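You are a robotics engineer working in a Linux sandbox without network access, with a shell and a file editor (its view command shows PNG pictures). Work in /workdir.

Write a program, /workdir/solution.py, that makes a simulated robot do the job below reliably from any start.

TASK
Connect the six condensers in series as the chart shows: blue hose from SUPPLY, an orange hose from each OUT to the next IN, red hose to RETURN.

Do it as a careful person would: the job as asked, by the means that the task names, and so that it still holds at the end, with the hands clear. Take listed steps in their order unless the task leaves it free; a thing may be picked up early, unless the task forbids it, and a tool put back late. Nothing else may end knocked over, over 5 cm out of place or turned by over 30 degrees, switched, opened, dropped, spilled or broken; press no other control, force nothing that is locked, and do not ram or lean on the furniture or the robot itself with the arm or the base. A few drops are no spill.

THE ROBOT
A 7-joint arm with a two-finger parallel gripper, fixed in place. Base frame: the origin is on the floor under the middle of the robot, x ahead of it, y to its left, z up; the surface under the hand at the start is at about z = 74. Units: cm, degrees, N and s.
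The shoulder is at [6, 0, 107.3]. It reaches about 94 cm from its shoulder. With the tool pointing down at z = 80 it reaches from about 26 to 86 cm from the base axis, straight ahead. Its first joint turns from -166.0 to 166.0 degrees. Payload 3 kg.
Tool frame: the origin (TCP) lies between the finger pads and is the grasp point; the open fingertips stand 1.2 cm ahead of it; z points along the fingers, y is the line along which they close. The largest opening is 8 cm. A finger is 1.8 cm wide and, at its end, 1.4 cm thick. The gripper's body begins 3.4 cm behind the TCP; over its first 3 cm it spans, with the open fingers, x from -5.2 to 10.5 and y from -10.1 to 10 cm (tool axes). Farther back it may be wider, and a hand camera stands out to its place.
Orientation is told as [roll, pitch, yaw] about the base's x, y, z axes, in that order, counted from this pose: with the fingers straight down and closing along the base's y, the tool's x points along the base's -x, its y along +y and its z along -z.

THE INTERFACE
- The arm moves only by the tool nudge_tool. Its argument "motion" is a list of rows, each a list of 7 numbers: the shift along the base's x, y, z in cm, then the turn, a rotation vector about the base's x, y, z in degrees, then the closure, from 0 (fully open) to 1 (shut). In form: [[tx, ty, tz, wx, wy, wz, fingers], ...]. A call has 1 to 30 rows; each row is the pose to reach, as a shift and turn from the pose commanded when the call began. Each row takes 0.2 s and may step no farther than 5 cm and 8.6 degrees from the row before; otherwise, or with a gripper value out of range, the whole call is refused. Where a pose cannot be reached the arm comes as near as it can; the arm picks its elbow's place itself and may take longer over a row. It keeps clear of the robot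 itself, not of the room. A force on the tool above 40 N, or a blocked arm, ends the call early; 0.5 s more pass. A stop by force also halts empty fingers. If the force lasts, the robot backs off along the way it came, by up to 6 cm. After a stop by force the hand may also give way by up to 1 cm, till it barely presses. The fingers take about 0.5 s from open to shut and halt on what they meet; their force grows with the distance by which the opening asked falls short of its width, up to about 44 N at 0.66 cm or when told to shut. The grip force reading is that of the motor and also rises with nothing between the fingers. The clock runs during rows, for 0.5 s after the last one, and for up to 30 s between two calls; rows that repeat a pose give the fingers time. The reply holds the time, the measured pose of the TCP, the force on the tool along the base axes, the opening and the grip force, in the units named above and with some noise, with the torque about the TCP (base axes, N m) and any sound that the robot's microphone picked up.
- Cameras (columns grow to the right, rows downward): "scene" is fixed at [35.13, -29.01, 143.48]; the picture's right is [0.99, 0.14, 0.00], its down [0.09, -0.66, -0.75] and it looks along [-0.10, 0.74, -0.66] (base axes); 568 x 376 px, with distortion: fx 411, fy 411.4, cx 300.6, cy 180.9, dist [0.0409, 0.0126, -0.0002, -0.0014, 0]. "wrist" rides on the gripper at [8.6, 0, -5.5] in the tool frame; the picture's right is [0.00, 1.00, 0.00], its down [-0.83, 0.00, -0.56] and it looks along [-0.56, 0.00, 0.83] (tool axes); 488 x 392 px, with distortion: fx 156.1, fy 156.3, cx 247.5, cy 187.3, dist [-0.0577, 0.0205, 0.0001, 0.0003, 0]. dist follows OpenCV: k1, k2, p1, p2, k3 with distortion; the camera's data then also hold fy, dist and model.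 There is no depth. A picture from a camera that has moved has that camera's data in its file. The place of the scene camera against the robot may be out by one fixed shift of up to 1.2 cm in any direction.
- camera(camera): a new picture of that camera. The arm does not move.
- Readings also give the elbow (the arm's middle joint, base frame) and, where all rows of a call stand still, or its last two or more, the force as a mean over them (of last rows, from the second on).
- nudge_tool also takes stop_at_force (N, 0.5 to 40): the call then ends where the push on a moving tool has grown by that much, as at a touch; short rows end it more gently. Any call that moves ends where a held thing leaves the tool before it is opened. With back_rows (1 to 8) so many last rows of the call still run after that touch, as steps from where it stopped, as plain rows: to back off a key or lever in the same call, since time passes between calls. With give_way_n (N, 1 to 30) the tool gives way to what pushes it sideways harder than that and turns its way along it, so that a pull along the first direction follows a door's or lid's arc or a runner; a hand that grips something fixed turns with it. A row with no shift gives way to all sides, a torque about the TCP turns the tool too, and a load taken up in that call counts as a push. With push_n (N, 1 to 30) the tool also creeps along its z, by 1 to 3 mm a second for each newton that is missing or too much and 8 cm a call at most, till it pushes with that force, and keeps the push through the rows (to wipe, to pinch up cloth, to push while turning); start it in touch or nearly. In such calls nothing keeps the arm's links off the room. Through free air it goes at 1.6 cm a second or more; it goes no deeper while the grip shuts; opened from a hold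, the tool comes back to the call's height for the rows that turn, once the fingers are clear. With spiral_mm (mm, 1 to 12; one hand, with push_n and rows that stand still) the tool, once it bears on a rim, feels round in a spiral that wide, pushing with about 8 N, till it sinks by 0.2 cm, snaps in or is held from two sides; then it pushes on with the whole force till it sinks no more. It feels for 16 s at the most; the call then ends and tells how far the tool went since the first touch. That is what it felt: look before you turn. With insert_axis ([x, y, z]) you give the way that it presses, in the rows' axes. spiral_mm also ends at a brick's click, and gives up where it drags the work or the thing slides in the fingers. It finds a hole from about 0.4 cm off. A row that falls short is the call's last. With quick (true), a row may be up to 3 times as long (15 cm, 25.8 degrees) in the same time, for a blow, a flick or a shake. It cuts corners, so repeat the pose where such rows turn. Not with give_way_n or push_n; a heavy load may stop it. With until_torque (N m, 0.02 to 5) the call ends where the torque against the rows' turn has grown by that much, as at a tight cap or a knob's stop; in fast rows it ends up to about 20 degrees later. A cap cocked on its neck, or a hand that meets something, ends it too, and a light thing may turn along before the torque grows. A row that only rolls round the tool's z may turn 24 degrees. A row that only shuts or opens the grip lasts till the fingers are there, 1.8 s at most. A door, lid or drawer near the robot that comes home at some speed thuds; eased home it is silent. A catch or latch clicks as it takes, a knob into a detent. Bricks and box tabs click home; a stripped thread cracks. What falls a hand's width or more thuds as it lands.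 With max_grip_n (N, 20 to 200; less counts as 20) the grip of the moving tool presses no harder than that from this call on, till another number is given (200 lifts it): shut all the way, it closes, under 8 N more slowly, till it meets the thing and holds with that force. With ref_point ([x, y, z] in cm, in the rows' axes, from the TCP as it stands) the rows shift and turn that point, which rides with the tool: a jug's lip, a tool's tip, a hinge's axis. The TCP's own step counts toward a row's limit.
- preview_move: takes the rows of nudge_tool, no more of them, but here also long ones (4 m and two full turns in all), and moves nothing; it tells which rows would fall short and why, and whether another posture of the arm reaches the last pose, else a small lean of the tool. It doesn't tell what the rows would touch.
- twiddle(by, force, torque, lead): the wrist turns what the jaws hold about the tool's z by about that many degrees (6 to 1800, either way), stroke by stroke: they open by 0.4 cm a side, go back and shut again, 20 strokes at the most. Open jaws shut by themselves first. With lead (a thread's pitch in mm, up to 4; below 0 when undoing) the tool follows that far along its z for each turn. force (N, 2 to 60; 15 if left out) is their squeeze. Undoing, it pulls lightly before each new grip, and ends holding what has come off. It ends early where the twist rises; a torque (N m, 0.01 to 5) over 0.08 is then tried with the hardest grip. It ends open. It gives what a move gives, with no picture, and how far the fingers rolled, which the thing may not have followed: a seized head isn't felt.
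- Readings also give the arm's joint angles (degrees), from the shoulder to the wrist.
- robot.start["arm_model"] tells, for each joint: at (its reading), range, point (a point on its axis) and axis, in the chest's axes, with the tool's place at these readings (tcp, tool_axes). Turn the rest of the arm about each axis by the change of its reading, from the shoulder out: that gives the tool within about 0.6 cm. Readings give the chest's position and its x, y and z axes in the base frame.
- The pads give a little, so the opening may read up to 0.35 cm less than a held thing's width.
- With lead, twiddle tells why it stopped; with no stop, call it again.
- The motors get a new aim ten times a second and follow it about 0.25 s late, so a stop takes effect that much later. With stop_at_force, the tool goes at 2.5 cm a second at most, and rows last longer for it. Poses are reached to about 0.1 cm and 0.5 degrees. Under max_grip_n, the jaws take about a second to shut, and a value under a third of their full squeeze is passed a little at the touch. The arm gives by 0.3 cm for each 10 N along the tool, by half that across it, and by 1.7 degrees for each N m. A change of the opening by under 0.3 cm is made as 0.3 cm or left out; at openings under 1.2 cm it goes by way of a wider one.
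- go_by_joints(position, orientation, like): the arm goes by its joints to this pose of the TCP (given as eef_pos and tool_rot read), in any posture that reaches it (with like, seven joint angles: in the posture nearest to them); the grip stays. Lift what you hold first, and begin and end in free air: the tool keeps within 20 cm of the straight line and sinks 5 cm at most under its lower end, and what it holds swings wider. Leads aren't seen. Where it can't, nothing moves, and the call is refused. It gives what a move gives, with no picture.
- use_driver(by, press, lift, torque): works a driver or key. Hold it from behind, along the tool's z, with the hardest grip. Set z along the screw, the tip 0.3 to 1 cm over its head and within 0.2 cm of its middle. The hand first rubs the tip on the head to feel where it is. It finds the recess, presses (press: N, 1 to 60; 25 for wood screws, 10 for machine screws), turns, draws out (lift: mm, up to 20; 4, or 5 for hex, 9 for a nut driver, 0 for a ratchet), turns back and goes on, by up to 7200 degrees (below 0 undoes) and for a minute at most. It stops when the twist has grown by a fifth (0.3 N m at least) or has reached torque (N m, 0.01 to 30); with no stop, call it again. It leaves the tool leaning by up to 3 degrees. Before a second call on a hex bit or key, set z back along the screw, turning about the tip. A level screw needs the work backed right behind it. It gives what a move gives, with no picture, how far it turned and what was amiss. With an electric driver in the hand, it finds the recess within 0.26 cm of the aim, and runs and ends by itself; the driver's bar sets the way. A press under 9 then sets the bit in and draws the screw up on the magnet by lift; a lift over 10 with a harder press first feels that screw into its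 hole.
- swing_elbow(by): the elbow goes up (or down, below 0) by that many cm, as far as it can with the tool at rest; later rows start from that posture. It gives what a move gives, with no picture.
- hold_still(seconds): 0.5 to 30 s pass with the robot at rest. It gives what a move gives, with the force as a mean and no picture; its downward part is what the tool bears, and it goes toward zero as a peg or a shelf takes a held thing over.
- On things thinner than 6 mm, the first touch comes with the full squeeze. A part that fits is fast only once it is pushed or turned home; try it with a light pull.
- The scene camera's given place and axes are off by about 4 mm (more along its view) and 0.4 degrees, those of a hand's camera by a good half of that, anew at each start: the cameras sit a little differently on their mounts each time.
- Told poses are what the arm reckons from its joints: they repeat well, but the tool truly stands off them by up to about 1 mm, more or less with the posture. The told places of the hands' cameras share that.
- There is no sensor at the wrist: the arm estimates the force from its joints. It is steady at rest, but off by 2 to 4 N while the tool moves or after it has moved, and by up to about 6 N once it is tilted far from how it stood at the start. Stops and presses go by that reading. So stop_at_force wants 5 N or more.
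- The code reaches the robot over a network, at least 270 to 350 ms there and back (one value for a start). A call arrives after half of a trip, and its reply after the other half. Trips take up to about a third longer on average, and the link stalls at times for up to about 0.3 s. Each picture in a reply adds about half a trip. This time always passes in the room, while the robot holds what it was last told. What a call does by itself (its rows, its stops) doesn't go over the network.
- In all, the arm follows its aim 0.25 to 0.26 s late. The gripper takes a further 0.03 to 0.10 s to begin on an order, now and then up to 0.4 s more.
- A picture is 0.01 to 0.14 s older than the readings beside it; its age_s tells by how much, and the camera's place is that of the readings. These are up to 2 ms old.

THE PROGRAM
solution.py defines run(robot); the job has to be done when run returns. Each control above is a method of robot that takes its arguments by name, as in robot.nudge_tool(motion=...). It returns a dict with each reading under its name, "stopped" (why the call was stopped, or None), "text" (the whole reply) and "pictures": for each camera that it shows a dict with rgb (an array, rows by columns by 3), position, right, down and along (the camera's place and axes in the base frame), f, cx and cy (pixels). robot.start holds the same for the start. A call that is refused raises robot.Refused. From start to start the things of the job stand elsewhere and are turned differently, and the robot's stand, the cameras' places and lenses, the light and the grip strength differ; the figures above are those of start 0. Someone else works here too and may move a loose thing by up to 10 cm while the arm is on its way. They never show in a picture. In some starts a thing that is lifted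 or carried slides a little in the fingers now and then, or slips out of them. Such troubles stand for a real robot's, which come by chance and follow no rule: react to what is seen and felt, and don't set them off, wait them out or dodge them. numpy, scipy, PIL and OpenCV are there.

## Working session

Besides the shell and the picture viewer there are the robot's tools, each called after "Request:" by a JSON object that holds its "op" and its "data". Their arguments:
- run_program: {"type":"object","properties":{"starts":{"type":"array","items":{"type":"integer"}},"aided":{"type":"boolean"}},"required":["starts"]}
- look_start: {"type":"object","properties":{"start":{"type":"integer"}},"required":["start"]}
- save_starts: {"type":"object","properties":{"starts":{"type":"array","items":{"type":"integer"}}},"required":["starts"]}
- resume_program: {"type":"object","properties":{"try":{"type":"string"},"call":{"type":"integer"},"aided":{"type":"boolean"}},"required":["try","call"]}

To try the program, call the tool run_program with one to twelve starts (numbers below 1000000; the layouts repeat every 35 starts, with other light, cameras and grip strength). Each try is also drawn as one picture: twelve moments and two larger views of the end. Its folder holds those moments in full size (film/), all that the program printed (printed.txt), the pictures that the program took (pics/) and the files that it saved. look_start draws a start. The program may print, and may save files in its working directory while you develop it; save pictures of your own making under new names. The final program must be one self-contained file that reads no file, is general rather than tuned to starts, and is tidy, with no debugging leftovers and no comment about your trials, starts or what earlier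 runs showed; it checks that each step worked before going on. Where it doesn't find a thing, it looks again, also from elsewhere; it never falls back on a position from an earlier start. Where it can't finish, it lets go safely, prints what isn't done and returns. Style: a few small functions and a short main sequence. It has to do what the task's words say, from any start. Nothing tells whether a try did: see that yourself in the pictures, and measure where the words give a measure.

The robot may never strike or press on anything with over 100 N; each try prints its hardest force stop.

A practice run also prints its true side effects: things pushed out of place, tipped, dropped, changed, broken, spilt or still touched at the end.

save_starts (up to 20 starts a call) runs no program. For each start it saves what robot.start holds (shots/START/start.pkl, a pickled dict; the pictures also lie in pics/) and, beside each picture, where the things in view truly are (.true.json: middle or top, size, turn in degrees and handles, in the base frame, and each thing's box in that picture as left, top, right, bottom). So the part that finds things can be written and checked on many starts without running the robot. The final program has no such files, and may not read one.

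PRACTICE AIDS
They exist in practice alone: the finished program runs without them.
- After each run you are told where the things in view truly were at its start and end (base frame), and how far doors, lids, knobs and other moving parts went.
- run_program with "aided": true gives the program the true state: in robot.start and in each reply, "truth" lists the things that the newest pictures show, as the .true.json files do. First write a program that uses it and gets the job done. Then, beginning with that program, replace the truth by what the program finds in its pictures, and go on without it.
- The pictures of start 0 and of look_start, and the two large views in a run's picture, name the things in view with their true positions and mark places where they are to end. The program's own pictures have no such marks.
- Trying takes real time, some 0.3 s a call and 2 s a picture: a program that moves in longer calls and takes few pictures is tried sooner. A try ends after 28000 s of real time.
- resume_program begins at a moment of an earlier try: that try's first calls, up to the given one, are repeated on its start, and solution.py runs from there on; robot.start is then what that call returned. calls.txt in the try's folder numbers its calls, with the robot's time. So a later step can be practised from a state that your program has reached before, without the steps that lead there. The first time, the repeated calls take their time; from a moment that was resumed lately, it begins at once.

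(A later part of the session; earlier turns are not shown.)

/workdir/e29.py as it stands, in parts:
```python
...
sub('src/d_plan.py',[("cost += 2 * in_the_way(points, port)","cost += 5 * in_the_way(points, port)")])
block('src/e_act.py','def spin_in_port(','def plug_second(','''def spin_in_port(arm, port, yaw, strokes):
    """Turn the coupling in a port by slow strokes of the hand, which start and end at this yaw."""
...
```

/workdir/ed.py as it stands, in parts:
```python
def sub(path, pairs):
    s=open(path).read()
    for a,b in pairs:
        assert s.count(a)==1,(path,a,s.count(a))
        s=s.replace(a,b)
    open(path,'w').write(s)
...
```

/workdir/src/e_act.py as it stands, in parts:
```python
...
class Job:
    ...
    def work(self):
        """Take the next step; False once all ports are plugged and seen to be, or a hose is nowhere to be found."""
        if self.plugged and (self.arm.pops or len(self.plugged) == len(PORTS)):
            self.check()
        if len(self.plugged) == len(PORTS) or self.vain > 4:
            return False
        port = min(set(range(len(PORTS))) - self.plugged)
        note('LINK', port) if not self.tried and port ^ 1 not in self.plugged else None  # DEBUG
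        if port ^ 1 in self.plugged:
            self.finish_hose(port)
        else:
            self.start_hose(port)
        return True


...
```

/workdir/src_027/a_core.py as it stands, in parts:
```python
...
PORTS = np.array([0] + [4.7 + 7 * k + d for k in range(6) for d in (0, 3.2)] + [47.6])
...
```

```bash
cd /workdir && cat src/z_debug.py; cat f3.py; cat mk.sh; cat sm.py
```

```text
import pickle, time
LOG = []
def f1(v, k=2): return np.round(np.asarray(v, float), k).tolist()
def note(*a):
    with open('trace.txt', 'a') as f:
        print('#', *a, file=f)
def trace(arm, goal):
    r = arm.reply; e = np.linalg.norm(arm.at - goal[0]); a = np.degrees(Rotation.from_matrix(arm.frame @ goal[1].T).magnitude())
    force = np.array(r.get("mean force", r["wrist_force"])) @ arm.bench.axes
    with open('trace.txt', 'a') as f:
        print('t', r['time_s'], f1(arm.at), 'e %.2f %.1f' % (e, a), 'F', np.round(force).astype(int).tolist(), 'g', r['finger_gap'], round(r['grasp_force']), 'q', np.round(r['joint angles']).astype(int).tolist(), r.get('heard') or '', r['stopped'] or '', file=f)
def keep(arm, shot):
    p = shot['pictures']['wrist']
    LOG.append(dict(position=np.array(p['position']), truth=shot.get('truth'), origin=arm.bench.origin, yaw=arm.bench.yaw, mount=arm.mount, at=arm.at, frame=arm.frame, gap=arm.reply['finger_gap'], t=arm.reply['time_s']))
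    pickle.dump(LOG, open('log.pkl', 'wb'))
    note('pic', len(LOG) - 1, 'wall %d' % (time.time() - T0))
    if time.time() - T0 > CAP:
        raise TimeoutError
def hardness(hose):
    mid = np.mean([e.centre for e in hose.ends], 0)
    return HARD * np.linalg.norm(hose.line - mid, axis=1).max()
T0, CAP, HARD = time.time(), 5800, 0
_run = run
def run(robot):
    try:
        _run(robot)
    except TimeoutError:
        print('cap')
from fake import *
r,j=mk('runs/018_start9',7,16); r.snap=True; attempt('start',lambda:j.start_hose(0))
r.range=(16,23); j.plugged={0}; attempt('finish',lambda:j.finish_hose(1)); j.plugged={0}
attempt('unplug',lambda:j.unplug(0,np.zeros((0,5))));j.plugged={0,1,2};j.arm.pops=3;attempt('check',j.check)
r,j=mk('runs/024_start22',7,16); r.width=1.6; j.plugged={0,1}
hoses,views=survey(j.arm,{ORANGE,RED}); h=min([h for h in hoses if coiled(h)],key=lambda h:h.ends[0].centre[1])
attempt('pick',lambda:pick_up(j.arm,h,min(h.ends,key=lambda e:is_left(h,e)),hoses,views))
attempt('drag',lambda:drag(j.arm,h,hoses,[],2))
attempt('shake',lambda:shake_off(j.arm)); attempt('room',lambda:get_down(j.arm,Coupling(0,np.array([20,-17,-4.1]),np.array([0,-1.,0]),.8),-99,1,False)); attempt('lay',lambda:lay_down(j.arm,[3,-15]))
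cat src/[a-y]_*.py src/z_debug.py > solution.py && python3 -c "import solution"
import sys,re,glob,ast
run=sys.argv[1]
for d in ([f'runs/{run}_start{s}' for s in sys.argv[2:]] or sorted(glob.glob(f'runs/{run}_start*'),key=lambda d:int(d.split('start')[1]))):
    print('==',d.split('start')[1],end=''); pic=0; wall=0; cand=[]; seats=[]
    def flush():
        global cand,seats
        if seats: print(' V%s:%s'%(pic,''.join(seats)),end=''); seats=[]
        if cand: c=max(cand,key=lambda c:c[1]+.03*max(c[2],-3)); print(' c(%s|%s)'%(','.join(map(str,c[0])),c[1]),end=''); cand=[]
    for l in open(d+'/trace.txt'):
        if l.startswith('# seat'):
            m=re.match(r'# seat (\d+) (\[.*?\]) (\S+) (\S+)',l); o=eval(m[2]); s=float(m[4])
            seats.append('#' if s>(.58 if m[3]=='True' else .45) and sum(x*x for x in o)**.5<.3 else '.' if m[3]=='True' or s>.55 and o[2]>.45 else '?'); continue
        if l.startswith('# candidate'):
            m=re.match(r'# candidate (\[.*?\]) (\[.*?\]) (\S+) (\S+) (\S+)',l); m[5]=='True' and cand.append((eval(m[1]),float(m[3]),float(m[4]))); continue
        if l.startswith(('# found','# pair')): continue
        flush()
        if l.startswith('# pic'): pic=int(l.split()[2]); wall=l.split()[4]
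        elif l.startswith('# LINK'): print('\n L%s@%s'%(l.split()[2],wall),end='')
        elif l.startswith('# drag'): print(' D%d'%pic,end='')
        elif l.startswith('# close'): print(' g%d(%s)'%(pic,l.split()[-1]),end='')
        elif l.startswith('# held'): print('H',end='')
        elif l.startswith('# poke'): print('.',end='')
        elif l.startswith('# REPLUG'): print(' R',end='')
        elif l.startswith('# EV'): print(' '+l[5:].strip(),end='')
        elif l.startswith('t '):
            for k,v in (('snap','S'),('pop','!POP'),('thud','!thud'),('limit at 40','!40N'),('blocked','!blk'),('left the','!slip'),('slipped','!slip')):
                if k in l: print(v,end='')
    flush(); print(' END@%s'%wall)
```

```bash
cd /workdir && sed -i 's/j.unplug(0,np.zeros((0,5)))/j.unplug(0,Hose(0,[],[]))/' f3.py && python3 - <<'E'
from ed import *
sub('src/e_act.py',[("""        port = min(set(range(len(PORTS))) - self.plugged)
""","""        port = min(set(range(len(PORTS))) - self.plugged)
        port = debug_port(self, port)  # DEBUG
""")])
sub('src/z_debug.py',[("T0, CAP, HARD = time.time(), 5800, 0","""def debug_port(job, port):
    left = set(ONLY) - job.plugged
    if not left:
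        raise TimeoutError
    return min(left)
T0, CAP, HARD, ONLY = time.time(), 2400, 1, range(8, 12)""")])
E
sh mk.sh && time python3 f3.py 2>&1 | tail -20
```

```text
# EV y20/64
# grasp (0.41, [42.19, -16.1, -3.24], [0.04, -0.45, -0.89], [0.0, -0.02, -1.0], 3.03, True)
# close [42.24, -16.72, -4.1] [-0.27, -0.96, 0.02] -> [42.24, -16.72, -4.11] [-0.27, -0.96, 0.02] [42.27, -16.77, -4.06] 0.66
-> False
30 s
===== drag
# free place [0.28, 15.79, 1.26, 0.22, 0.0]
# drag 0.7 [42.24, -16.72, -4.1] 0.83 [43.49, -16.49, -3.5] 3.72
-> None
1 s
===== shake
-> None
0 s
===== room
# EV sink0.9
# EV sink0.9
-> [0. 0. 0.]
0 s
===== lay
0 s
real	1m24.710s
user	1m28.731s
sys	0m0.535s
```

```bash
cd /workdir && python3 f3.py 2>&1 | grep -E "=====|Traceback|Error|->  *(True|False|None)|^->" | head -40
```

```text
Traceback (most recent call last):
AttributeError: 'NoneType' object has no attribute 'axis'
===== start
-> None
===== finish
-> None
===== unplug
-> None
===== check
-> None
===== pick
-> False
===== drag
-> None
===== shake
-> None
===== room
-> [0. 0. 0.]
===== lay
```

Request:
{"op": "run_program", "data": {"starts": [1,8,9,45,11,12,13,49,18,20,22,79], "aided": true}}

```text
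start 1: the program ran to its end; ended at 1039 s after 534 calls; force stops 0; side effects: bank hose red6 a on the floor; bank hose red6 b on the floor; bank hose orange3 a is still touched; picture: runs/028_start1/film.png
truly, at the start (base frame, cm): blue hose middle [31.6, 49.1, 74.7]; hose coupling middle [25.7, 47.2, 74.6], turned -67.0 degrees; hose coupling middle [27.3, 43.2, 74.6], turned -68.0 degrees; orange hose middle [10.7, 60.4, 74.4]; hose coupling middle [2.9, 55.6, 74.6], turned -45.0 degrees; hose coupling middle [6.0, 52.5, 74.6], turned -45.0 degrees; orange hose middle [21.4, 47.5, 74.4]; hose coupling middle [14.6, 41.3, 74.6], turned -36.0 degrees; hose coupling middle [18.2, 38.7, 74.6], turned -37.0 degrees; orange hose middle [52.5, 28.5, 76.0]; hose coupling middle [49.1, 29.1, 74.6], turned -60.0 degrees; orange hose middle [36.5, 43.4, 74.6]; hose coupling middle [31.3, 40.7, 74.6], turned -40.0 degrees; hose coupling middle [34.8, 38.0, 74.6], turned -38.0 degrees; orange hose middle [54.1, 21.3, 74.6]; red hose middle [48.5, 35.0, 77.9]
truly, at the end (base frame, cm): blue hose middle [31.4, 49.0, 74.6]; hose coupling middle [25.6, 47.2, 74.7], turned -67.0 degrees; hose coupling middle [26.8, 43.1, 74.7], turned -68.0 degrees; orange hose middle [10.7, 60.4, 74.4]; hose coupling middle [2.9, 55.6, 74.6], turned -45.0 degrees; hose coupling middle [6.0, 52.5, 74.6], turned -45.0 degrees; orange hose middle [21.4, 47.5, 74.4]; hose coupling middle [14.6, 41.3, 74.6], turned -36.0 degrees; hose coupling middle [18.2, 38.7, 74.6], turned -37.0 degrees; orange hose middle [46.8, 22.8, 75.9]; hose coupling middle [43.6, 24.3, 75.5], turned 11.0 degrees; hose coupling middle [44.4, 20.3, 74.7], turned -82.0 degrees; orange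 hose middle [32.1, 38.3, 74.6]; hose coupling middle [25.9, 38.7, 74.7], turned -72.0 degrees; hose coupling middle [29.1, 32.5, 74.6], turned -48.0 degrees; orange hose middle [54.0, 21.2, 74.5]
cap

start 8: the program ran to its end; ended at 771 s after 341 calls; force stops 0; side effects: none; picture: runs/028_start8/film.png
truly, at the start (base frame, cm): blue hose middle [68.5, 23.7, 74.4]; hose coupling middle [59.5, 25.5, 74.6], turned -87.0 degrees; hose coupling middle [59.7, 21.1, 74.6], turned -87.0 degrees; orange hose middle [64.4, 37.1, 74.4]; hose coupling middle [57.6, 42.0, 74.6], turned -127.0 degrees; hose coupling middle [54.9, 38.5, 74.6], turned -127.0 degrees; orange hose middle [72.7, 31.1, 75.8]; hose coupling middle [69.3, 33.5, 74.6], turned -102.0 degrees; hose coupling middle [68.3, 29.3, 74.6], turned -102.0 degrees; orange hose middle [71.8, -2.7, 74.4]; hose coupling middle [65.7, 1.0, 74.6], turned -102.0 degrees; hose coupling middle [64.8, -3.2, 74.6], turned -103.0 degrees; orange hose middle [71.1, 13.3, 76.5]; hose coupling middle [62.8, 16.5, 74.6], turned -94.0 degrees; hose coupling middle [62.5, 12.1, 74.6], turned -94.0 degrees; orange hose middle [72.2, -14.4, 74.7]
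truly, at the end (base frame, cm): blue hose middle [68.5, 23.7, 74.4]; hose coupling middle [59.5, 25.5, 74.6], turned -87.0 degrees; hose coupling middle [59.7, 21.1, 74.6], turned -87.0 degrees; orange hose middle [64.4, 37.1, 74.4]; hose coupling middle [57.6, 42.0, 74.6], turned -127.0 degrees; hose coupling middle [54.9, 38.5, 74.7], turned -127.0 degrees; orange hose middle [79.3, 3.1, 83.5]; hose coupling middle [79.1, 2.7, 80.0], turned 25.0 degrees; orange hose middle [71.7, -2.7, 74.4]; hose coupling middle [65.7, 1.0, 74.7], turned -102.0 degrees; hose coupling middle [64.5, -3.3, 74.6], turned -101.0 degrees; orange hose middle [64.0, 13.6, 75.5]; hose coupling middle [55.1, 16.4, 74.7], turned -91.0 degrees; hose coupling middle [55.4, 10.9, 74.7], turned -86.0 degrees; orange hose middle [80.7, -1.6, 84.4]; hose coupling middle [78.8, -0.6, 79.9], turned 34.0 degrees
cap

start 9: the program ran to its end; ended at 1194 s after 562 calls; force stops 0; side effects: bank hose orange3 b is still touched; picture: runs/028_start9/film.png
truly, at the start (base frame, cm): blue hose middle [32.1, 56.4, 74.4]; hose coupling middle [23.8, 52.4, 74.6], turned -50.0 degrees; hose coupling middle [26.6, 49.0, 74.6], turned -50.0 degrees; orange hose middle [18.6, 69.0, 74.4]; hose coupling middle [10.2, 65.2, 74.6], turned -52.0 degrees; hose coupling middle [12.9, 61.7, 74.6], turned -52.0 degrees; orange hose middle [29.9, 64.5, 74.4]; hose coupling middle [27.3, 65.4, 74.7], turned -82.0 degrees; hose coupling middle [27.9, 61.0, 74.6], turned -81.0 degrees; orange hose middle [52.0, 39.4, 74.4]; hose coupling middle [43.9, 35.6, 74.6], turned -53.0 degrees; hose coupling middle [46.5, 32.1, 74.6], turned -53.0 degrees; orange hose middle [41.2, 56.8, 78.0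]; hose coupling middle [38.0, 50.6, 74.7], turned -19.0 degrees; hose coupling middle [42.0, 49.1, 74.6], turned -21.0 degrees; orange hose middle [62.2, 32.1, 74.4]
truly, at the end (base frame, cm): blue hose middle [32.3, 56.4, 74.4]; hose coupling middle [23.8, 52.4, 74.7], turned -50.0 degrees; hose coupling middle [27.4, 48.7, 74.7], turned -48.0 degrees; orange hose middle [18.6, 69.0, 74.4]; hose coupling middle [10.2, 65.2, 74.6], turned -52.0 degrees; hose coupling middle [12.9, 61.7, 74.6], turned -52.0 degrees; orange hose middle [57.2, 56.4, 77.7]; hose coupling middle [55.0, 56.7, 77.6], turned 71.0 degrees; hose coupling middle [55.4, 52.7, 80.0], turned 168.0 degrees; orange hose middle [58.3, 45.7, 87.0]; hose coupling middle [57.1, 48.5, 79.8], turned -55.0 degrees; hose coupling middle [56.6, 43.3, 77.0], turned -57.0 degrees; orange hose middle [56.6, 53.3, 87.0]; hose coupling middle [54.7, 50.7, 79.8], turned 143.0 degrees; hose coupling middle [51.9, 53.3, 79.8], turned 105.0 degrees; orange hose middle [62.2, 32.1, 74.4]
cap

start 45: the program ran to its end; ended at 1282 s after 598 calls; force stops 0; side effects: none; picture: runs/028_start45/film.png
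truly, at the start (base frame, cm): blue hose middle [32.7, 60.0, 76.8]; hose coupling middle [24.0, 59.1, 74.6], turned -66.0 degrees; hose coupling middle [25.8, 55.0, 74.6], turned -66.0 degrees; orange hose middle [8.7, 76.1, 74.4]; hose coupling middle [1.8, 70.0, 74.6], turned -35.0 degrees; hose coupling middle [5.4, 67.5, 74.6], turned -35.0 degrees; orange hose middle [24.4, 72.0, 79.3]; hose coupling middle [19.4, 69.6, 74.6], turned -42.0 degrees; hose coupling middle [22.7, 66.7, 74.6], turned -42.0 degrees; orange hose middle [47.9, 38.8, 76.0]; hose coupling middle [47.8, 42.0, 74.7], turned -160.0 degrees; hose coupling middle [44.3, 41.0, 74.8], turned -161.0 degrees; orange hose middle [28.1, 54.7, 74.4]; hose coupling middle [19.0, 53.1, 74.6], turned -66.0 degrees; hose coupling middle [20.8, 49.1, 74.6], turned -67.0 degrees; orange hose middle [51.5, 32.7, 74.4]
truly, at the end (base frame, cm): blue hose middle [34.4, 56.0, 75.8]; hose coupling middle [26.9, 60.4, 74.7], turned -106.0 degrees; hose coupling middle [26.3, 58.8, 74.7], turned -118.0 degrees; orange hose middle [8.7, 76.1, 74.4]; hose coupling middle [1.8, 70.0, 74.6], turned -35.0 degrees; hose coupling middle [5.4, 67.5, 74.6], turned -35.0 degrees; orange hose middle [18.2, 68.5, 78.5]; hose coupling middle [12.0, 65.1, 74.8], turned -34.0 degrees; hose coupling middle [18.3, 61.6, 74.8], turned -29.0 degrees; orange hose middle [46.9, 55.8, 83.4]; hose coupling middle [45.7, 56.6, 79.8], turned 87.0 degrees; hose coupling middle [48.5, 54.1, 79.9], turned 43.0 degrees; orange hose middle [53.7, 48.0, 86.5]; hose coupling middle [50.7, 51.7, 79.8], turned -57.0 degrees; hose coupling middle [50.9, 45.4, 76.8], turned -58.0 degrees; orange hose middle [51.5, 32.7, 74.4]
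cap

start 11: the program ran to its end; ended at 700 s after 310 calls; force stops 0; side effects: none; picture: runs/028_start11/film.png
truly, at the start (base frame, cm): blue hose middle [31.9, 54.4, 74.4]; hose coupling middle [23.5, 50.5, 74.6], turned -51.0 degrees; hose coupling middle [26.3, 47.1, 74.6], turned -51.0 degrees; orange hose middle [18.7, 64.7, 74.4]; hose coupling middle [10.1, 62.8, 74.6], turned -73.0 degrees; hose coupling middle [11.4, 58.6, 74.6], turned -73.0 degrees; orange hose middle [28.1, 64.4, 75.2]; hose coupling middle [23.2, 61.7, 74.6], turned -22.0 degrees; hose coupling middle [27.2, 59.9, 74.6], turned -24.0 degrees; orange hose middle [55.2, 42.7, 77.9]; hose coupling middle [47.7, 41.9, 74.6], turned -53.0 degrees; hose coupling middle [50.4, 38.4, 74.7], turned -53.0 degrees; orange hose middle [43.0, 52.6, 75.4]; hose coupling middle [38.5, 52.4, 74.6], turned -56.0 degrees; hose coupling middle [41.0, 48.8, 74.6], turned -53.0 degrees; orange hose middle [59.1, 35.0, 74.4]
truly, at the end (base frame, cm): blue hose middle [31.9, 54.4, 74.4]; hose coupling middle [23.5, 50.5, 74.6], turned -51.0 degrees; hose coupling middle [26.3, 47.1, 74.6], turned -51.0 degrees; orange hose middle [18.7, 64.7, 74.4]; hose coupling middle [10.1, 62.8, 74.6], turned -73.0 degrees; hose coupling middle [11.4, 58.6, 74.6], turned -73.0 degrees; orange hose middle [28.1, 64.4, 75.2]; hose coupling middle [23.2, 61.7, 74.6], turned -22.0 degrees; hose coupling middle [27.2, 59.9, 74.6], turned -24.0 degrees; orange hose middle [38.7, 53.0, 77.1]; hose coupling middle [38.2, 45.6, 74.7], turned 29.0 degrees; hose coupling middle [40.4, 46.4, 74.8], turned 26.0 degrees; orange hose middle [53.3, 52.6, 83.7]; hose coupling middle [51.0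, 53.1, 79.8], turned 72.0 degrees; hose coupling middle [53.8, 50.8, 79.9], turned 90.0 degrees; orange hose middle [56.8, 47.8, 87.0]
cap

start 12: the program ran to its end; ended at 692 s after 337 calls; force stops 0; side effects: none; picture: runs/028_start12/film.png
truly, at the start (base frame, cm): blue hose middle [48.7, 39.9, 74.6]; hose coupling middle [44.0, 34.6, 74.6], turned -23.0 degrees; hose coupling middle [47.8, 32.8, 74.6], turned -25.0 degrees; orange hose middle [36.3, 45.0, 74.4]; hose coupling middle [27.0, 44.9, 74.6], turned -75.0 degrees; hose coupling middle [28.2, 40.5, 74.6], turned -75.0 degrees; orange hose middle [42.7, 45.3, 76.6]; hose coupling middle [34.2, 43.4, 74.6], turned -59.0 degrees; hose coupling middle [36.6, 39.5, 74.6], turned -59.0 degrees; orange hose middle [67.2, 18.9, 74.4]; hose coupling middle [59.5, 17.6, 74.6], turned -65.0 degrees; hose coupling middle [61.2, 13.7, 74.6], turned -66.0 degrees; orange hose middle [52.1, 31.6, 74.4]; hose coupling middle [43.7, 27.2, 74.6], turned -32.0 degrees; hose coupling middle [47.4, 24.9, 74.6], turned -32.0 degrees; orange hose middle [73.8, 11.5, 74.7]
truly, at the end (base frame, cm): blue hose middle [48.7, 39.9, 74.6]; hose coupling middle [44.0, 34.6, 74.6], turned -23.0 degrees; hose coupling middle [47.8, 32.8, 74.6], turned -25.0 degrees; orange hose middle [36.3, 45.0, 74.4]; hose coupling middle [27.0, 44.9, 74.6], turned -75.0 degrees; hose coupling middle [28.2, 40.5, 74.6], turned -75.0 degrees; orange hose middle [42.7, 45.3, 76.6]; hose coupling middle [34.2, 43.4, 74.6], turned -59.0 degrees; hose coupling middle [36.6, 39.5, 74.6], turned -59.0 degrees; orange hose middle [73.0, 24.7, 87.4]; hose coupling middle [71.4, 25.9, 79.8], turned -35.0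 degrees; hose coupling middle [74.1, 23.2, 79.8], turned -37.0 degrees; orange hose middle [52.1, 31.6, 74.4]; hose coupling middle [43.7, 27.2, 74.6], turned -32.0 degrees; hose coupling middle [47.4, 24.9, 74.6], turned -32.0 degrees; orange hose middle [67.2, 27.6, 83.0]
cap

start 13: the program ran to its end; ended at 1184 s after 602 calls; force stops 1, the hardest at 40 N; side effects: none; picture: runs/028_start13/film.png
truly, at the start (base frame, cm): blue hose middle [30.7, 57.8, 74.4]; hose coupling middle [24.1, 56.2, 74.6], turned -38.0 degrees; hose coupling middle [27.3, 53.5, 74.6], turned -39.0 degrees; orange hose middle [16.2, 65.6, 74.4]; hose coupling middle [7.6, 62.1, 74.6], turned -54.0 degrees; hose coupling middle [10.2, 58.6, 74.6], turned -54.0 degrees; orange hose middle [21.8, 55.4, 74.4]; hose coupling middle [17.5, 48.9, 74.6], turned -43.0 degrees; hose coupling middle [20.7, 45.9, 74.6], turned -42.0 degrees; orange hose middle [51.5, 32.0, 74.4]; hose coupling middle [42.3, 31.3, 74.6], turned -71.0 degrees; hose coupling middle [43.7, 27.1, 74.6], turned -72.0 degrees; orange hose middle [36.6, 51.9, 75.5]; hose coupling middle [33.9, 50.0, 74.8], turned -23.0 degrees; hose coupling middle [37.8, 48.4, 74.6], turned -21.0 degrees; orange hose middle [59.0, 33.8, 77.6]
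truly, at the end (base frame, cm): blue hose middle [30.7, 57.8, 74.4]; hose coupling middle [24.1, 56.2, 74.6], turned -38.0 degrees; hose coupling middle [27.3, 53.5, 74.7], turned -39.0 degrees; orange hose middle [16.2, 65.6, 74.4]; hose coupling middle [7.6, 62.1, 74.6], turned -54.0 degrees; hose coupling middle [10.2, 58.6, 74.6], turned -54.0 degrees; orange hose middle [21.8, 55.4, 74.4]; hose coupling middle [17.5, 48.9, 74.6], turned -43.0 degrees; hose coupling middle [20.7, 45.9, 74.6], turned -42.0 degrees; orange hose middle [51.5, 32.0, 74.4]; orange hose middle [46.9, 48.0, 82.7]; hose coupling middle [45.4, 50.3, 80.1], turned 14.0 degrees; hose coupling middle [48.8, 49.1, 80.0], turned 45.0 degrees; orange hose middle [59.0, 33.8, 77.6]; hose coupling middle [51.2, 32.1, 74.6], turned -52.0 degrees; red hose middle [37.1, 42.3, 74.4]
cap

start 49: the program ran to its end; ended at 893 s after 435 calls; force stops 0; side effects: none; picture: runs/028_start49/film.png
truly, at the start (base frame, cm): blue hose middle [26.9, 61.4, 74.4]; hose coupling middle [20.4, 58.1, 74.6], turned -19.0 degrees; hose coupling middle [24.4, 56.6, 74.6], turned -19.0 degrees; orange hose middle [14.8, 74.1, 74.4]; hose coupling middle [7.7, 73.0, 74.6], turned -65.0 degrees; hose coupling middle [9.5, 69.0, 74.6], turned -66.0 degrees; orange hose middle [21.0, 70.1, 77.7]; hose coupling middle [14.2, 65.8, 74.7], turned -42.0 degrees; hose coupling middle [17.5, 62.9, 74.6], turned -42.0 degrees; orange hose middle [44.3, 43.6, 76.6]; hose coupling middle [38.7, 40.2, 74.6], turned -41.0 degrees; hose coupling middle [42.1, 37.3, 74.7], turned -41.0 degrees; orange hose middle [37.1, 50.8, 76.9]; hose coupling middle [28.2, 51.5, 74.7], turned -75.0 degrees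; hose coupling middle [29.5, 47.3, 74.6], turned -74.0 degrees; orange hose middle [44.4, 32.6, 74.4]
truly, at the end (base frame, cm): blue hose middle [26.9, 61.4, 74.4]; hose coupling middle [20.4, 58.1, 74.6], turned -19.0 degrees; hose coupling middle [24.4, 56.6, 74.6], turned -19.0 degrees; orange hose middle [42.4, 54.8, 86.8]; hose coupling middle [41.2, 55.8, 79.8], turned -39.0 degrees; hose coupling middle [43.7, 53.0, 79.8], turned -40.0 degrees; orange hose middle [14.6, 62.8, 76.4]; hose coupling middle [5.8, 62.0, 74.8], turned -68.0 degrees; hose coupling middle [8.5, 56.3, 74.8], turned -62.0 degrees; orange hose middle [48.4, 47.5, 86.2]; hose coupling middle [45.9, 50.6, 79.8], turned 36.0 degrees; hose coupling middle [48.4, 47.9, 79.9], turned 46.0 degrees; orange hose middle [31.5, 42.9, 75.5]; hose coupling middle [25.4, 36.5, 74.8], turned -27.0 degrees; hose coupling middle [27.2, 35.4, 74.7], turned -38.0 degrees; orange hose middle [44.3, 32.6, 74.4]
cap

start 18: the program ran to its end; ended at 525 s after 254 calls; force stops 0; side effects: none; picture: runs/028_start18/film.png
truly, at the start (base frame, cm): blue hose middle [40.4, 45.8, 74.4]; hose coupling middle [33.0, 41.7, 74.6], turned -32.0 degrees; hose coupling middle [36.7, 39.3, 74.6], turned -32.0 degrees; orange hose middle [33.9, 54.2, 77.1]; hose coupling middle [25.4, 56.0, 74.6], turned -80.0 degrees; hose coupling middle [26.1, 51.7, 74.7], turned -78.0 degrees; orange hose middle [28.5, 47.8, 74.4]; hose coupling middle [20.1, 44.0, 74.6], turned -52.0 degrees; hose coupling middle [22.8, 40.5, 74.6], turned -52.0 degrees; orange hose middle [59.8, 27.3, 75.0]; hose coupling middle [52.2, 23.5, 74.6], turned -48.0 degrees; hose coupling middle [55.1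, 20.2, 74.6], turned -48.0 degrees; orange hose middle [47.2, 39.0, 75.2]; hose coupling middle [43.0, 37.6, 74.6], turned -54.0 degrees; hose coupling middle [45.6, 34.0, 74.6], turned -55.0 degrees; orange hose middle [60.6, 14.4, 74.4]
truly, at the end (base frame, cm): blue hose middle [40.4, 45.8, 74.4]; hose coupling middle [33.0, 41.7, 74.6], turned -32.0 degrees; hose coupling middle [36.7, 39.3, 74.6], turned -32.0 degrees; orange hose middle [33.9, 54.2, 77.1]; hose coupling middle [25.4, 56.0, 74.6], turned -80.0 degrees; hose coupling middle [26.1, 51.7, 74.7], turned -78.0 degrees; orange hose middle [28.5, 47.8, 74.4]; hose coupling middle [20.1, 44.0, 74.6], turned -52.0 degrees; hose coupling middle [22.8, 40.5, 74.6], turned -52.0 degrees; orange hose middle [62.0, 36.5, 88.0]; hose coupling middle [60.8, 38.1, 79.8], turned -34.0 degrees; hose coupling middle [63.6, 35.5, 79.8], turned -38.0 degrees; orange hose middle [56.4, 41.7, 84.3]; hose coupling middle [55.6, 42.7, 79.9], turned 67.0 degrees; hose coupling middle [58.4, 40.4, 79.9], turned 64.0 degrees; orange hose middle [60.6, 14.4, 74.4]
cap

start 20: the program ran to its end; ended at 757 s after 369 calls; force stops 0; side effects: none; picture: runs/028_start20/film.png
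truly, at the start (base frame, cm): blue hose middle [40.3, 38.3, 74.4]; hose coupling middle [32.8, 33.4, 74.6], turned -34.0 degrees; hose coupling middle [36.4, 30.9, 74.6], turned -34.0 degrees; orange hose middle [26.1, 56.3, 74.4]; hose coupling middle [20.8, 48.8, 74.6], turned -21.0 degrees; hose coupling middle [24.9, 47.2, 74.6], turned -21.0 degrees; orange hose middle [35.5, 46.9, 76.2]; hose coupling middle [30.7, 46.5, 74.7], turned -55.0 degrees; hose coupling middle [33.2, 42.9, 74.7], turned -55.0 degrees; orange hose middle [61.6, 21.1, 74.4]; hose coupling middle [54.9, 20.3, 74.6], turned -52.0 degrees; hose coupling middle [57.5, 16.8, 74.6], turned -53.0 degrees; orange hose middle [47.2, 30.8, 74.4]; hose coupling middle [39.7, 26.7, 74.6], turned -52.0 degrees; hose coupling middle [42.4, 23.2, 74.6], turned -52.0 degrees; orange hose middle [67.9, 13.0, 74.4]
truly, at the end (base frame, cm): blue hose middle [40.3, 38.3, 74.4]; hose coupling middle [32.8, 33.4, 74.6], turned -34.0 degrees; hose coupling middle [36.4, 30.9, 74.6], turned -34.0 degrees; orange hose middle [26.1, 56.3, 74.4]; hose coupling middle [20.8, 48.8, 74.6], turned -21.0 degrees; hose coupling middle [24.9, 47.2, 74.6], turned -21.0 degrees; orange hose middle [60.2, 33.4, 83.3]; hose coupling middle [56.8, 34.7, 79.8], turned 42.0 degrees; hose coupling middle [59.5, 32.3, 79.9], turned 51.0 degrees; orange hose middle [64.4, 27.7, 85.6]; hose coupling middle [61.8, 29.8, 79.8], turned -37.0 degrees; hose coupling middle [64.4, 27.1, 79.8], turned -39.0 degrees; orange hose middle [47.2, 30.8, 74.4]; hose coupling middle [39.7, 26.7, 74.6], turned -52.0 degrees; hose coupling middle [42.4, 23.2, 74.6], turned -52.0 degrees; orange hose middle [68.4, 4.8, 74.4]
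cap

start 22: the program ran to its end; ended at 733 s after 351 calls; force stops 0; side effects: none; picture: runs/028_start22/film.png
truly, at the start (base frame, cm): blue hose middle [55.9, 33.1, 74.4]; hose coupling middle [46.7, 34.1, 74.6], turned -82.0 degrees; hose coupling middle [47.3, 29.7, 74.6], turned -82.0 degrees; orange hose middle [53.7, 54.5, 74.4]; hose coupling middle [44.9, 57.3, 74.6], turned -94.0 degrees; hose coupling middle [44.6, 52.9, 74.6], turned -94.0 degrees; orange hose middle [64.0, 35.9, 77.4]; hose coupling middle [56.2, 37.5, 74.6], turned -91.0 degrees; hose coupling middle [56.1, 33.1, 74.6], turned -91.0 degrees; orange hose middle [57.4, 4.9, 76.0]; hose coupling middle [54.3, 7.7, 74.6], turned -106.0 degrees; hose coupling middle [53.1, 3.5, 74.6], turned -106.0 degrees; orange hose middle [62.1, 23.5, 74.4]; hose coupling middle [55.0, 25.3, 74.6], turned -93.0 degrees; hose coupling middle [54.7, 20.9, 74.6], turned -94.0 degrees; orange hose middle [63.8, 0.7, 74.8]
truly, at the end (base frame, cm): blue hose middle [55.9, 33.1, 74.4]; hose coupling middle [46.7, 34.1, 74.6], turned -82.0 degrees; hose coupling middle [47.3, 29.7, 74.6], turned -82.0 degrees; orange hose middle [53.7, 54.5, 74.4]; hose coupling middle [44.9, 57.3, 74.6], turned -94.0 degrees; hose coupling middle [44.6, 52.9, 74.6], turned -94.0 degrees; orange hose middle [64.0, 35.9, 77.4]; hose coupling middle [56.2, 37.5, 74.6], turned -91.0 degrees; hose coupling middle [56.1, 33.1, 74.6], turned -91.0 degrees; hose coupling middle [70.0, 13.0, 79.9], turned 11.0 degrees; orange hose middle [62.1, 23.5, 74.4]; hose coupling middle [55.0, 25.3, 74.6], turned -93.0 degrees; hose coupling middle [54.7, 20.9, 74.6], turned -94.0 degrees; orange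 hose middle [69.5, 8.2, 84.6]; hose coupling middle [69.8, 9.7, 79.8], turned -87.0 degrees; hose coupling middle [70.0, 5.9, 80.0], turned -18.0 degrees
cap

start 79: the program ran to its end; ended at 1230 s after 545 calls; force stops 1, the hardest at 40 N; side effects: none; picture: runs/028_start79/film.png
truly, at the start (base frame, cm): blue hose middle [32.1, 56.4, 74.4]; hose coupling middle [23.8, 52.4, 74.6], turned -50.0 degrees; hose coupling middle [26.6, 49.0, 74.6], turned -50.0 degrees; orange hose middle [18.6, 69.0, 74.4]; hose coupling middle [10.2, 65.2, 74.6], turned -52.0 degrees; hose coupling middle [12.9, 61.7, 74.6], turned -52.0 degrees; orange hose middle [29.9, 64.5, 74.4]; hose coupling middle [27.3, 65.4, 74.7], turned -82.0 degrees; hose coupling middle [27.9, 61.0, 74.6], turned -81.0 degrees; orange hose middle [52.0, 39.4, 74.4]; hose coupling middle [43.9, 35.6, 74.6], turned -53.0 degrees; hose coupling middle [46.5, 32.1, 74.6], turned -53.0 degrees; orange hose middle [41.2, 56.8, 78.0]; hose coupling middle [38.0, 50.6, 74.7], turned -19.0 degrees; hose coupling middle [42.0, 49.1, 74.6], turned -21.0 degrees; orange hose middle [62.2, 32.1, 74.4]
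truly, at the end (base frame, cm): blue hose middle [31.8, 56.7, 74.4]; hose coupling middle [24.3, 51.5, 74.6], turned -41.0 degrees; hose coupling middle [26.8, 49.1, 74.7], turned -47.0 degrees; orange hose middle [18.6, 69.0, 74.4]; hose coupling middle [10.2, 65.2, 74.6], turned -52.0 degrees; hose coupling middle [12.9, 61.7, 74.6], turned -52.0 degrees; orange hose middle [17.5, 56.4, 74.9]; hose coupling middle [18.5, 54.6, 74.7], turned 29.0 degrees; hose coupling middle [14.8, 54.5, 75.5], turned -43.0 degrees; orange hose middle [52.0, 39.4, 74.4]; hose coupling middle [43.9, 35.6, 74.6], turned -53.0 degrees; hose coupling middle [46.5, 32.1, 74.6], turned -53.0 degrees; orange hose middle [41.1, 56.9, 77.8]; hose coupling middle [38.0, 50.6, 74.7], turned -17.0 degrees; hose coupling middle [42.1, 49.1, 74.7], turned -21.0 degrees; orange hose middle [62.2, 32.1, 74.4]
cap
```

```bash
cd /workdir; cp -r src src_028; python3 sm.py 028 | sed 's/ J[-0-9]*>[-0-9]*/j/g; s/jjj*/jj/g' | cut -c1-1500
```

```text
== 1jj
 L8@145 D12 D18 D24!thud g31(0.88)H out2.8/28/-0.90 p9@@@@.S nospinjj c(-2.0,-4.6,-1.6|0.85)j g39(0.89)H out2.3/22/-1.35 c(-3.4,-4.5,-0.8|0.82)j g46(0.86) c(-3.6,-4.5,-1.1|0.84)jj g52(0.7)H. regrip regrip loose unplug!POP p9@@jj....................j g65(0.87)H out1.1/80/-0.34 y0/62 g70(0.86)H out1.3/66/-0.48 y33/56 g75(0.87) y0/48 g79(0.87)H out0.2/64/-2.14 y-25/62 y30/48 y20/64 g90(0.87)H END@2405
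== 8jj
 L8@115 D12j D18 g25(0.86)H out2.6/50/-0.94 p9@@@@.S c(0.1,-4.1,-0.0|0.76) g33(0.74)H.S
 L10@954 D40 g47(0.85)H out2.7/47/-0.86 p11@@@@j.S c(0.2,-4.2,-1.2|0.79) g55(0.78)H loose.S END@1660
== 9jj
 L8@126 D12 D18 g25(0.87) sink-0.1 sink0.2H out2.1/53/-1.19 p9@@@@j.. regripSj c(0.7,-5.3,0.7|0.71) g33(0.75)H..!slipjj unplug!POP p9@@. regrip regrip. regrip regripjj fetch4 [([20.0, -3.0, 2.0], 0.79)] fetch0 []j g78(0.84)H out2.8/44/-0.86 p8.S c(8.6,-4.7,-2.8|0.86)j g86(0.87)H out2.6/47/-0.51.S
 L10@2096 g95(0.86)H out2.7/47/-0.85 p10.S c(3.2,-4.2,-1.7|0.84) g103(0.86)H END@2415
== 11jj
 L8@127 D12 D18 D24 g31(0.88)H out2.7/52/-0.90 p9@@@@.Sjj c(2.0,-4.0,0.7|0.79) g39(0.74)H.S
 L10@1107 g47(0.86)H out2.7/47/-0.80 p11.Sj c(-2.2,-4.4,-2.5|0.91)j g55(0.9)H out2.6/48/-0.61.S END@1526
== 12jj
 L8@149j D12jj g19(0.88) sink0.0 sink0.1H out2.4/49/-1.41 y0/62 g24(0.88) sink0.0 sink0.2H out2.7/61/-1.18 p9@@@@jj. regripS c(1.0,-5.3,0.3|0.7) g32(0.73)H!slip c(1.3,-4.0,0.6|0.72) g39(0.75)H. regripS hooked hooked
 L10@1061 g47(0.87)H out2.7/48/-0.95 p11j.S c(-1.4,-4.4,-2.6|0.9) g55(0.9)H out2.7/49/-0.65.S END@1520
== 13jj
 L8@151 D12 D18 g25(0.68)H out2.4/54/-0.97H out1.7/55/-1.01 y0/62 g31(0.79) sink-0.3 sink-0.2 y33/56 g35(0.73)H out3.2/54/-1.32 y0/48 g40(0.69) sink-0.3 sink-0.3 y-25/62 g44(0.57) sink-0.5 sink0.1!40N y30/48 g48(0.57)H out2.5/48/-1.14 p9@@@@!slipj shake shake g69(0.75) y0/62 g73(0.78)H out2.7/82/-0.60 y33/56 g78(0.82) y0/48 g82(0.8) sink-0.4 sink0.2H out1.9/57/-2.26 y-25/62 g87(0.82)H out2.6/51/-1.27 sink0.2 sink-0.3H out1.6/63/-1.29j y30/48 y20/64 D98jj g105(0.71)H out2.6/52/-0.86 p9@@@@.Sj END@2401
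== 18jj
 L8@116 D12 g19(0.88)H out2.7/50/-0.86 p9@@@@.Sj c(1.2,-4.2,-0.9|0.81)j g27(0.76)H.S
 L10@794 g35(0.87)H out2.7/46/-0.82 p11.Sj c(-3.5,-4.4,-2.5|0.89) g43(0.79)H out2.7/43/-0.56.S END@1120
== 20jj
 L8@149 D12 g19(0.85) sink0.4H out1.1/50/-0.85 y0/62 g24(0.86)H out1.3/67/-1.20 y33/56 g29(0.86)H out2.9/58/-1.00 p9@@@@.Sjj c(-0.5,-4.1,0.6|0.77) g37(0.81)H.S
 L10@953 D44 D50 g57(0.88)H out2.6/48/-0.83 p11.Sj c(-0.5,-4.5,-2.9|0.89) g65(0.89)H out3.0/49/-0.92.S END@1557
== 22jj
 L8@117j g13(0.83) y0/62 g17(0.88) y33/56 g21(0.89)H out2.9/56/-1.01 p9@@@@j..S c(1.1,-4.2,-1.4|0.83) g29(0.84)H.S
 L10@723 D36 g43(0.88)H out2.6/50/-0.88 p11@@@@j.S c(1.0,-4.1,0.3|0.77) g51(0.68)H........... regrip regripS END@1676
== 45jj
 L8@127j g13(0.88)j y0/62jj g17(0.81)jj y33/56 g21(0.74)j y0/48 g25(0.89)jj y-25/62 g29(0.84)H out2.4/69/-0.48jj y30/48jj g34(0.82)H out3.7/41/-0.76 p9@@@@jj g43(0.84)H out1.7/46/-0.63 y0/62 g48(0.84)H out3.3/62/-0.84 p9@@@@..Sjj c(-0.5,-4.3,-1.4|0.77) g56(0.83)H. regripS
 L10@1342 D63 D69 g76(0.23) g83(0.79)H out2.3/59/-1.17 p10!slip D90 D96 g103(0.86)H out2.6/46/-0.90 p10jj.S c(4.6,-4.3,-1.9|0.87) END@2422
== 49jj
 L8@118j D12 D18 D24 g31(0.87)H out2.7/48/-0.90 p9jj.Sj c(-1.9,-4.3,-2.3|0.91) g39(0.9)H out2.7/47/-0.72.S
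 L10@847 D47 D53 D59 g66(0.87)H out2.9/55/-0.59 p11@@@@.. regripSjj c(-2.0,-3.2,1.9|0.68) g74(0.74)H.S END@1764
== 79jj
 L8@144 D12!slip D18 g25(0.87) sink0.0 sink0.1H out2.3/46/-1.25 p9@@@@.Sj c(0.9,-5.3,0.6|0.74) g33(0.69)H....!slip.jj unplugj!POP!40N V57:? lost[] anew9jH.S c(2.3,-5.7,3.2|0.63) g64(0.29)jj unplug!POP p9@@.Sj c(-4.1,-0.4,1.1|0.63)j c(-4.1,-0.5,1.1|0.64) unplug!POP
 L8@1966j D91 D97 D103 END@2434
```

```bash
cd /workdir && cat tt.sh sv.py sz.py sp.py | head -80; W=200 ./tt.sh 028 1 7 25 | grep -v "^# found" | cut -c1-220
```

```text
#!/bin/sh
# tt.sh RUN START picfrom picto : trace between pictures
awk -v a=$3 -v b=$4 '/^# pic/{p=$3} p>=a && p<b' runs/$1_start$2/trace.txt | grep -v "^# found\|^# pair\|^# shift" | sed 's/ q \[[^]]*\]//; s/stopped in row \([0-9]*\): the force on the tool/STOP\1/' | cut -c1-${W:-140}
from off import *
ims=[]
for a in sys.argv[2:]:
    s,i=a.split('/')
    L,bench,view=getrun(f'runs/{sys.argv[1]}_start{s}')
    im=view(int(i)).picture['rgb'][:330].copy(); cv2.putText(im,a,(3,14),0,.5,(255,255,0),1); ims.append(im[::-1,::-1] if 0 else im)
save('v/a.png',grid(ims,3))
from off import *
ims=[]
for a in sys.argv[2:]:
    s,i=a.split('/')
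    L,bench,view=getrun(f'runs/{sys.argv[1]}_start{s}')
    i=int(i); im=view(i).picture['rgb'][190:330,165:345]; im=cv2.resize(im,None,fx=1.6,fy=1.6,interpolation=cv2.INTER_CUBIC); cv2.putText(im,a,(3,14),0,.5,(255,255,0),1); ims.append(im)
    T=sorted([(bench.from_base(t['centre'])-L[i]['at'])@L[i]['frame'] for t in L[i]['truth'] or [] if t['name']=='hose coupling'],key=np.linalg.norm)
    if T: cv2.putText(im,str(f1(T[0],1)),(70,14),0,.5,(255,255,0),1)
save('v/a.png',grid(ims,5))
from off import *
# spin of the couplings near the ports over time
L,bench,view=getrun(f'runs/{sys.argv[1]}_start{sys.argv[2]}')
for i in range(int(sys.argv[3]),int(sys.argv[4])+1):
    out=[]
    for t in L[i]['truth'] or []:
        if t['name']=='hose coupling':
            c=bench.from_base(t['centre'])
            if c[1]>-9 or c[2]>-2: out.append((f1(c,1),round(t['yaw']-bench.yaw),round(t['tilt'])))
    print(i,L[i]['t'],f1(L[i]['at'],1),out)
# pic 7 wall 151
t 65.8 [7.02, -17.04, 13.0] e 0.04 0.3 F [-1, -2, 0] g 1.3 0  
# pic 8 wall 154
t 68.1 [19.01, -13.97, 12.98] e 0.04 0.3 F [-2, 0, 0] g 1.3 0  
# pic 9 wall 158
t 70.3 [30.97, -17.04, 13.08] e 0.09 0.2 F [-3, -1, -1] g 1.3 0  
# pic 10 wall 161
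t 72.6 [42.97, -13.99, 12.93] e 0.08 0.3 F [-2, -1, 0] g 1.3 0  
# pic 11 wall 164
t 74.9 [55.05, -17.04, 13.03] e 0.06 0.4 F [-1, -1, 0] g 1.3 0  
# pic 12 wall 167
# choices [(17.31, False, [-8.0, -23.0, -4.0]), (18.3, False, [49.0, -19.0, -4.0]), (17.8, False, [11.0, -24.0, -4.0]), (16.53, True, [11.0, -24.0, -4.0]), (16.14, True, [6.0, -24.0, -4.0]), (11.88, F
# free place [0.93, 8.19, 0.72, -13.71, 0.0]
# drag 0.86 [32.28, -10.29, -4.11] 0.64 [32.96, -23.93, -3.51] 3.7
t 107.9 [55.03, -17.04, 13.02] e 0.02 0.5 F [-1, -1, -1] g 3.7 0  
t 109.5 [43.58, -15.01, 12.56] e 0.08 0.4 F [-1, 0, 0] g 3.7 0  
t 111.1 [32.37, -12.96, 11.92] e 0.15 0.3 F [-1, -1, 1] g 3.7 0  
t 112.5 [32.21, -10.25, 4.54] e 0.08 0.2 F [-2, -1, 1] g 3.7 0  
t 116.0 [32.17, -9.96, -1.76] e 0.05 0.2 F [-2, -1, 0] g 3.7 0  
t 117.4 [32.25, -10.1, -2.86] e 0.07 0.1 F [-2, -1, 1] g 3.7 0  
t 119.9 [32.27, -10.17, -3.46] e 0.55 0.0 F [-2, -1, 1] g 3.7 0  STOP9 changed by as much as was asked; the commanded pose now lies on the row's line, as far along as the tool got
# touch -0.05
t 121.1 [32.28, -10.17, -3.36] e 0.02 0.0 F [-2, -1, 1] g 3.7 0  
t 123.1 [32.28, -10.24, -3.39] e 0.08 0.4 F [-2, -1, 1] g 1.2 19  
t 126.3 [30.71, -23.29, -0.44] e 0.04 0.4 F [-1, 0, 0] g 1.19 20  
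t 129.1 [32.89, -23.95, -3.36] e 0.08 0.5 F [-1, -1, 0] g 1.19 19  
t 130.7 [32.9, -23.95, -3.35] e 0.01 0.0 F [-1, -1, 0] g 2.19 0  
t 132.9 [32.92, -24.0, 4.6] e 0.07 0.1 F [-3, -1, -1] g 2.19 0  
t 134.3 [32.94, -23.94, 12.08] e 0.10 0.1 F [-1, -1, -1] g 1.29 0  
t 136.0 [43.96, -20.48, 12.5] e 0.02 0.4 F [-1, -1, 0] g 1.29 0  
t 137.6 [55.02, -17.05, 12.97] e 0.06 0.4 F [-1, -1, 1] g 1.29 0  
t 138.6 [54.98, -16.97, 13.05] e 0.06 0.4 F [0, -1, 0] g 1.29 0  
t 139.8 [54.96, -16.97, 12.97] e 0.06 0.3 F [-1, -1, 0] g 1.29 0  
# pic 13 wall 371
t 142.1 [43.02, -14.04, 13.03] e 0.05 0.3 F [-1, -1, 0] g 1.29 0  
# pic 14 wall 376
t 144.3 [30.99, -16.98, 12.95] e 0.06 0.5 F [-1, 0, 0] g 1.29 0  
# pic 15 wall 380
t 146.6 [18.98, -14.03, 13.05] e 0.06 0.4 F [-2, 0, -1] g 1.29 0  
# pic 16 wall 384
t 148.9 [7.06, -16.97, 12.99] e 0.07 0.4 F [0, -1, -1] g 1.29 0  
# pic 17 wall 386
t 151.3 [-5.05, -14.06, 13.01] e 0.08 0.3 F [-1, -1, 0] g 1.29 0  
# pic 18 wall 390
# choices [(17.57, False, [-8.0, -23.0, -4.0]), (18.38, False, [11.0, -24.0, -4.0]), (17.12, True, [11.0, -24.0, -4.0]), (16.73, True, [6.0, -24.0, -4.0]), (18.8, False, [49.0, -19.0, -4.0]), (19.77, 
# free place [0.45, -5.82, -0.23, -7.84, 0.0]
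# drag 0.33 [22.73, -12.16, -4.11] 0.74 [22.85, -19.98, -3.51] 2.4
t 186.6 [-5.03, -14.06, 13.02] e 0.03 0.0 F [-1, -1, 0] g 2.39 0  
t 188.4 [9.0, -13.53, 12.53] e 0.02 0.4 F [-2, -1, 0] g 2.39 0  
t 190.2 [23.06, -13.0, 11.94] e 0.07 0.5 F [-1, -1, 1] g 2.39 0  
t 191.7 [23.05, -12.09, 4.44] e 0.07 0.2 F [-1, -1, 0] g 2.39 0  
t 195.1 [23.12, -12.04, -1.62] e 0.10 0.5 F [0, 0, 2] g 2.39 0  
t 196.5 [23.04, -12.08, -2.88] e 0.04 0.0 F [-1, -1, 1] g 2.39 0  
t 199.6 [23.07, -12.13, -3.62] e 0.38 0.0 F [1, -2, 1] g 2.39 0  STOP11 changed by as much as was asked; the commanded pose now lies on the row's line, as far along as the tool got
# touch 0.12
t 200.8 [23.07, -12.13, -3.55] e 0.03 0.0 F [0, -2, 1] g 2.39 0  
t 202.4 [23.07, -12.13, -3.56] e 0.01 0.3 F [-1, -2, 0] g 1.2 18  
t 205.0 [20.97, -19.97, -0.57] e 0.03 0.5 F [-1, 0, -1] g 1.2 18  
t 207.6 [22.83, -20.01, -3.53] e 0.04 0.5 F [-1, -1, 0] g 1.2 18  
t 209.2 [22.84, -20.02, -3.52] e 0.01 0.0 F [-1, -1, 0] g 2.2 0  
t 211.4 [22.83, -19.98, 4.45] e 0.05 0.1 F [0, -1, -1] g 2.2 0  
t 212.8 [22.81, -20.01, 12.05] e 0.06 0.1 F [-2, 0, 0] g 1.3 0  
t 214.6 [8.96, -16.91, 12.5] e 0.09 0.2 F [-1, 1, 0] g 1.3 0  
t 216.4 [-4.95, -13.95, 12.96] e 0.08 0.3 F [-1, 0, -1] g 1.3 0  
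t 217.4 [-5.08, -14.08, 12.96] e 0.12 0.1 F [-1, 0, 0] g 1.3 0  
t 218.7 [-4.97, -14.02, 13.08] e 0.08 0.1 F [-1, -1, 0] g 1.3 0  
# pic 19 wall 557
t 220.9 [7.03, -17.04, 12.98] e 0.05 0.1 F [-1, -1, 0] g 1.3 0  
# pic 20 wall 560
t 223.2 [18.94, -13.97, 13.0] e 0.07 0.2 F [-2, 0, 0] g 1.3 0  
# pic 21 wall 563
t 225.5 [31.03, -16.98, 13.03] e 0.04 0.3 F [-2, -1, 1] g 1.3 0  
# pic 22 wall 566
t 227.8 [43.01, -14.03, 12.99] e 0.04 0.2 F [-2, -1, -1] g 1.3 0  
# pic 23 wall 569
t 230.1 [55.0, -16.98, 13.0] e 0.02 0.4 F [-1, 0, -1] g 1.3 0  
# pic 24 wall 572
# choices [(17.32, False, [-8.0, -23.0, -4.0]), (17.76, False, [11.0, -24.0, -4.0]), (16.54, True, [11.0, -24.0, -4.0]), (16.12, True, [6.0, -24.0, -4.0]), (18.65, False, [49.0, -19.0, -4.0]), (17.35,
# free place [0.89, 12.84, -3.21, -12.95, 0.0]
# drag 3.15 [43.71, -9.05, -4.08] 0.74 [40.5, -22.02, -3.48] 2.6
t 261.0 [54.97, -16.98, 13.0] e 0.03 0.1 F [-1, 0, -1] g 2.6 0  
t 262.6 [43.73, -13.03, 12.03] e 0.05 0.3 F [-1, -1, 1] g 2.6 0  
t 264.0 [43.61, -9.04, 4.41] e 0.15 0.7 F [-1, 0, 0] g 2.6 0  
t 267.4 [43.77, -9.1, -1.59] e 0.12 0.3 F [-1, -2, 2] g 2.6 0  
t 268.9 [43.74, -9.14, -2.74] e 0.15 0.1 F [-1, -2, 5] g 2.59 0  
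t 270.9 [43.67, -9.16, -2.99] e 1.00 0.1 F [-1, -2, 3] g 2.59 0  STOP6 changed by as much as was asked; the commanded pose now lies on the row's line, as far along as the tool got
# touch -0.49
t 272.1 [43.73, -9.15, -2.94] e 0.08 0.0 F [-2, -2, 2] g 2.6 0  
t 273.7 [43.68, -9.14, -2.97] e 0.06 0.2 F [-2, -1, 1] g 1.21 17  
t 277.1 [38.26, -21.99, -0.03] e 0.05 0.3 F [-1, 0, 0] g 1.21 17  
t 279.9 [40.52, -22.04, -2.91] e 0.04 0.5 F [-1, -1, 2] g 1.21 18 thud 
t 281.3 [40.52, -22.02, -2.91] e 0.01 0.1 F [0, -1, 2] g 2.21 0  
t 283.5 [40.53, -22.06, 5.08] e 0.04 0.0 F [-1, 0, -1] g 2.21 0  
t 284.7 [40.43, -21.98, 11.96] e 0.14 0.1 F [0, -1, -1] g 1.31 0  
t 286.5 [55.08, -17.01, 12.97] e 0.09 0.5 F [-2, -1, 1] g 1.31 0  
t 287.5 [54.97, -17.03, 13.06] e 0.07 0.2 F [-1, 0, 0] g 1.31 0  
t 288.7 [55.01, -17.04, 13.04] e 0.06 0.4 F [-1, 0, 0] g 1.31 0  
```

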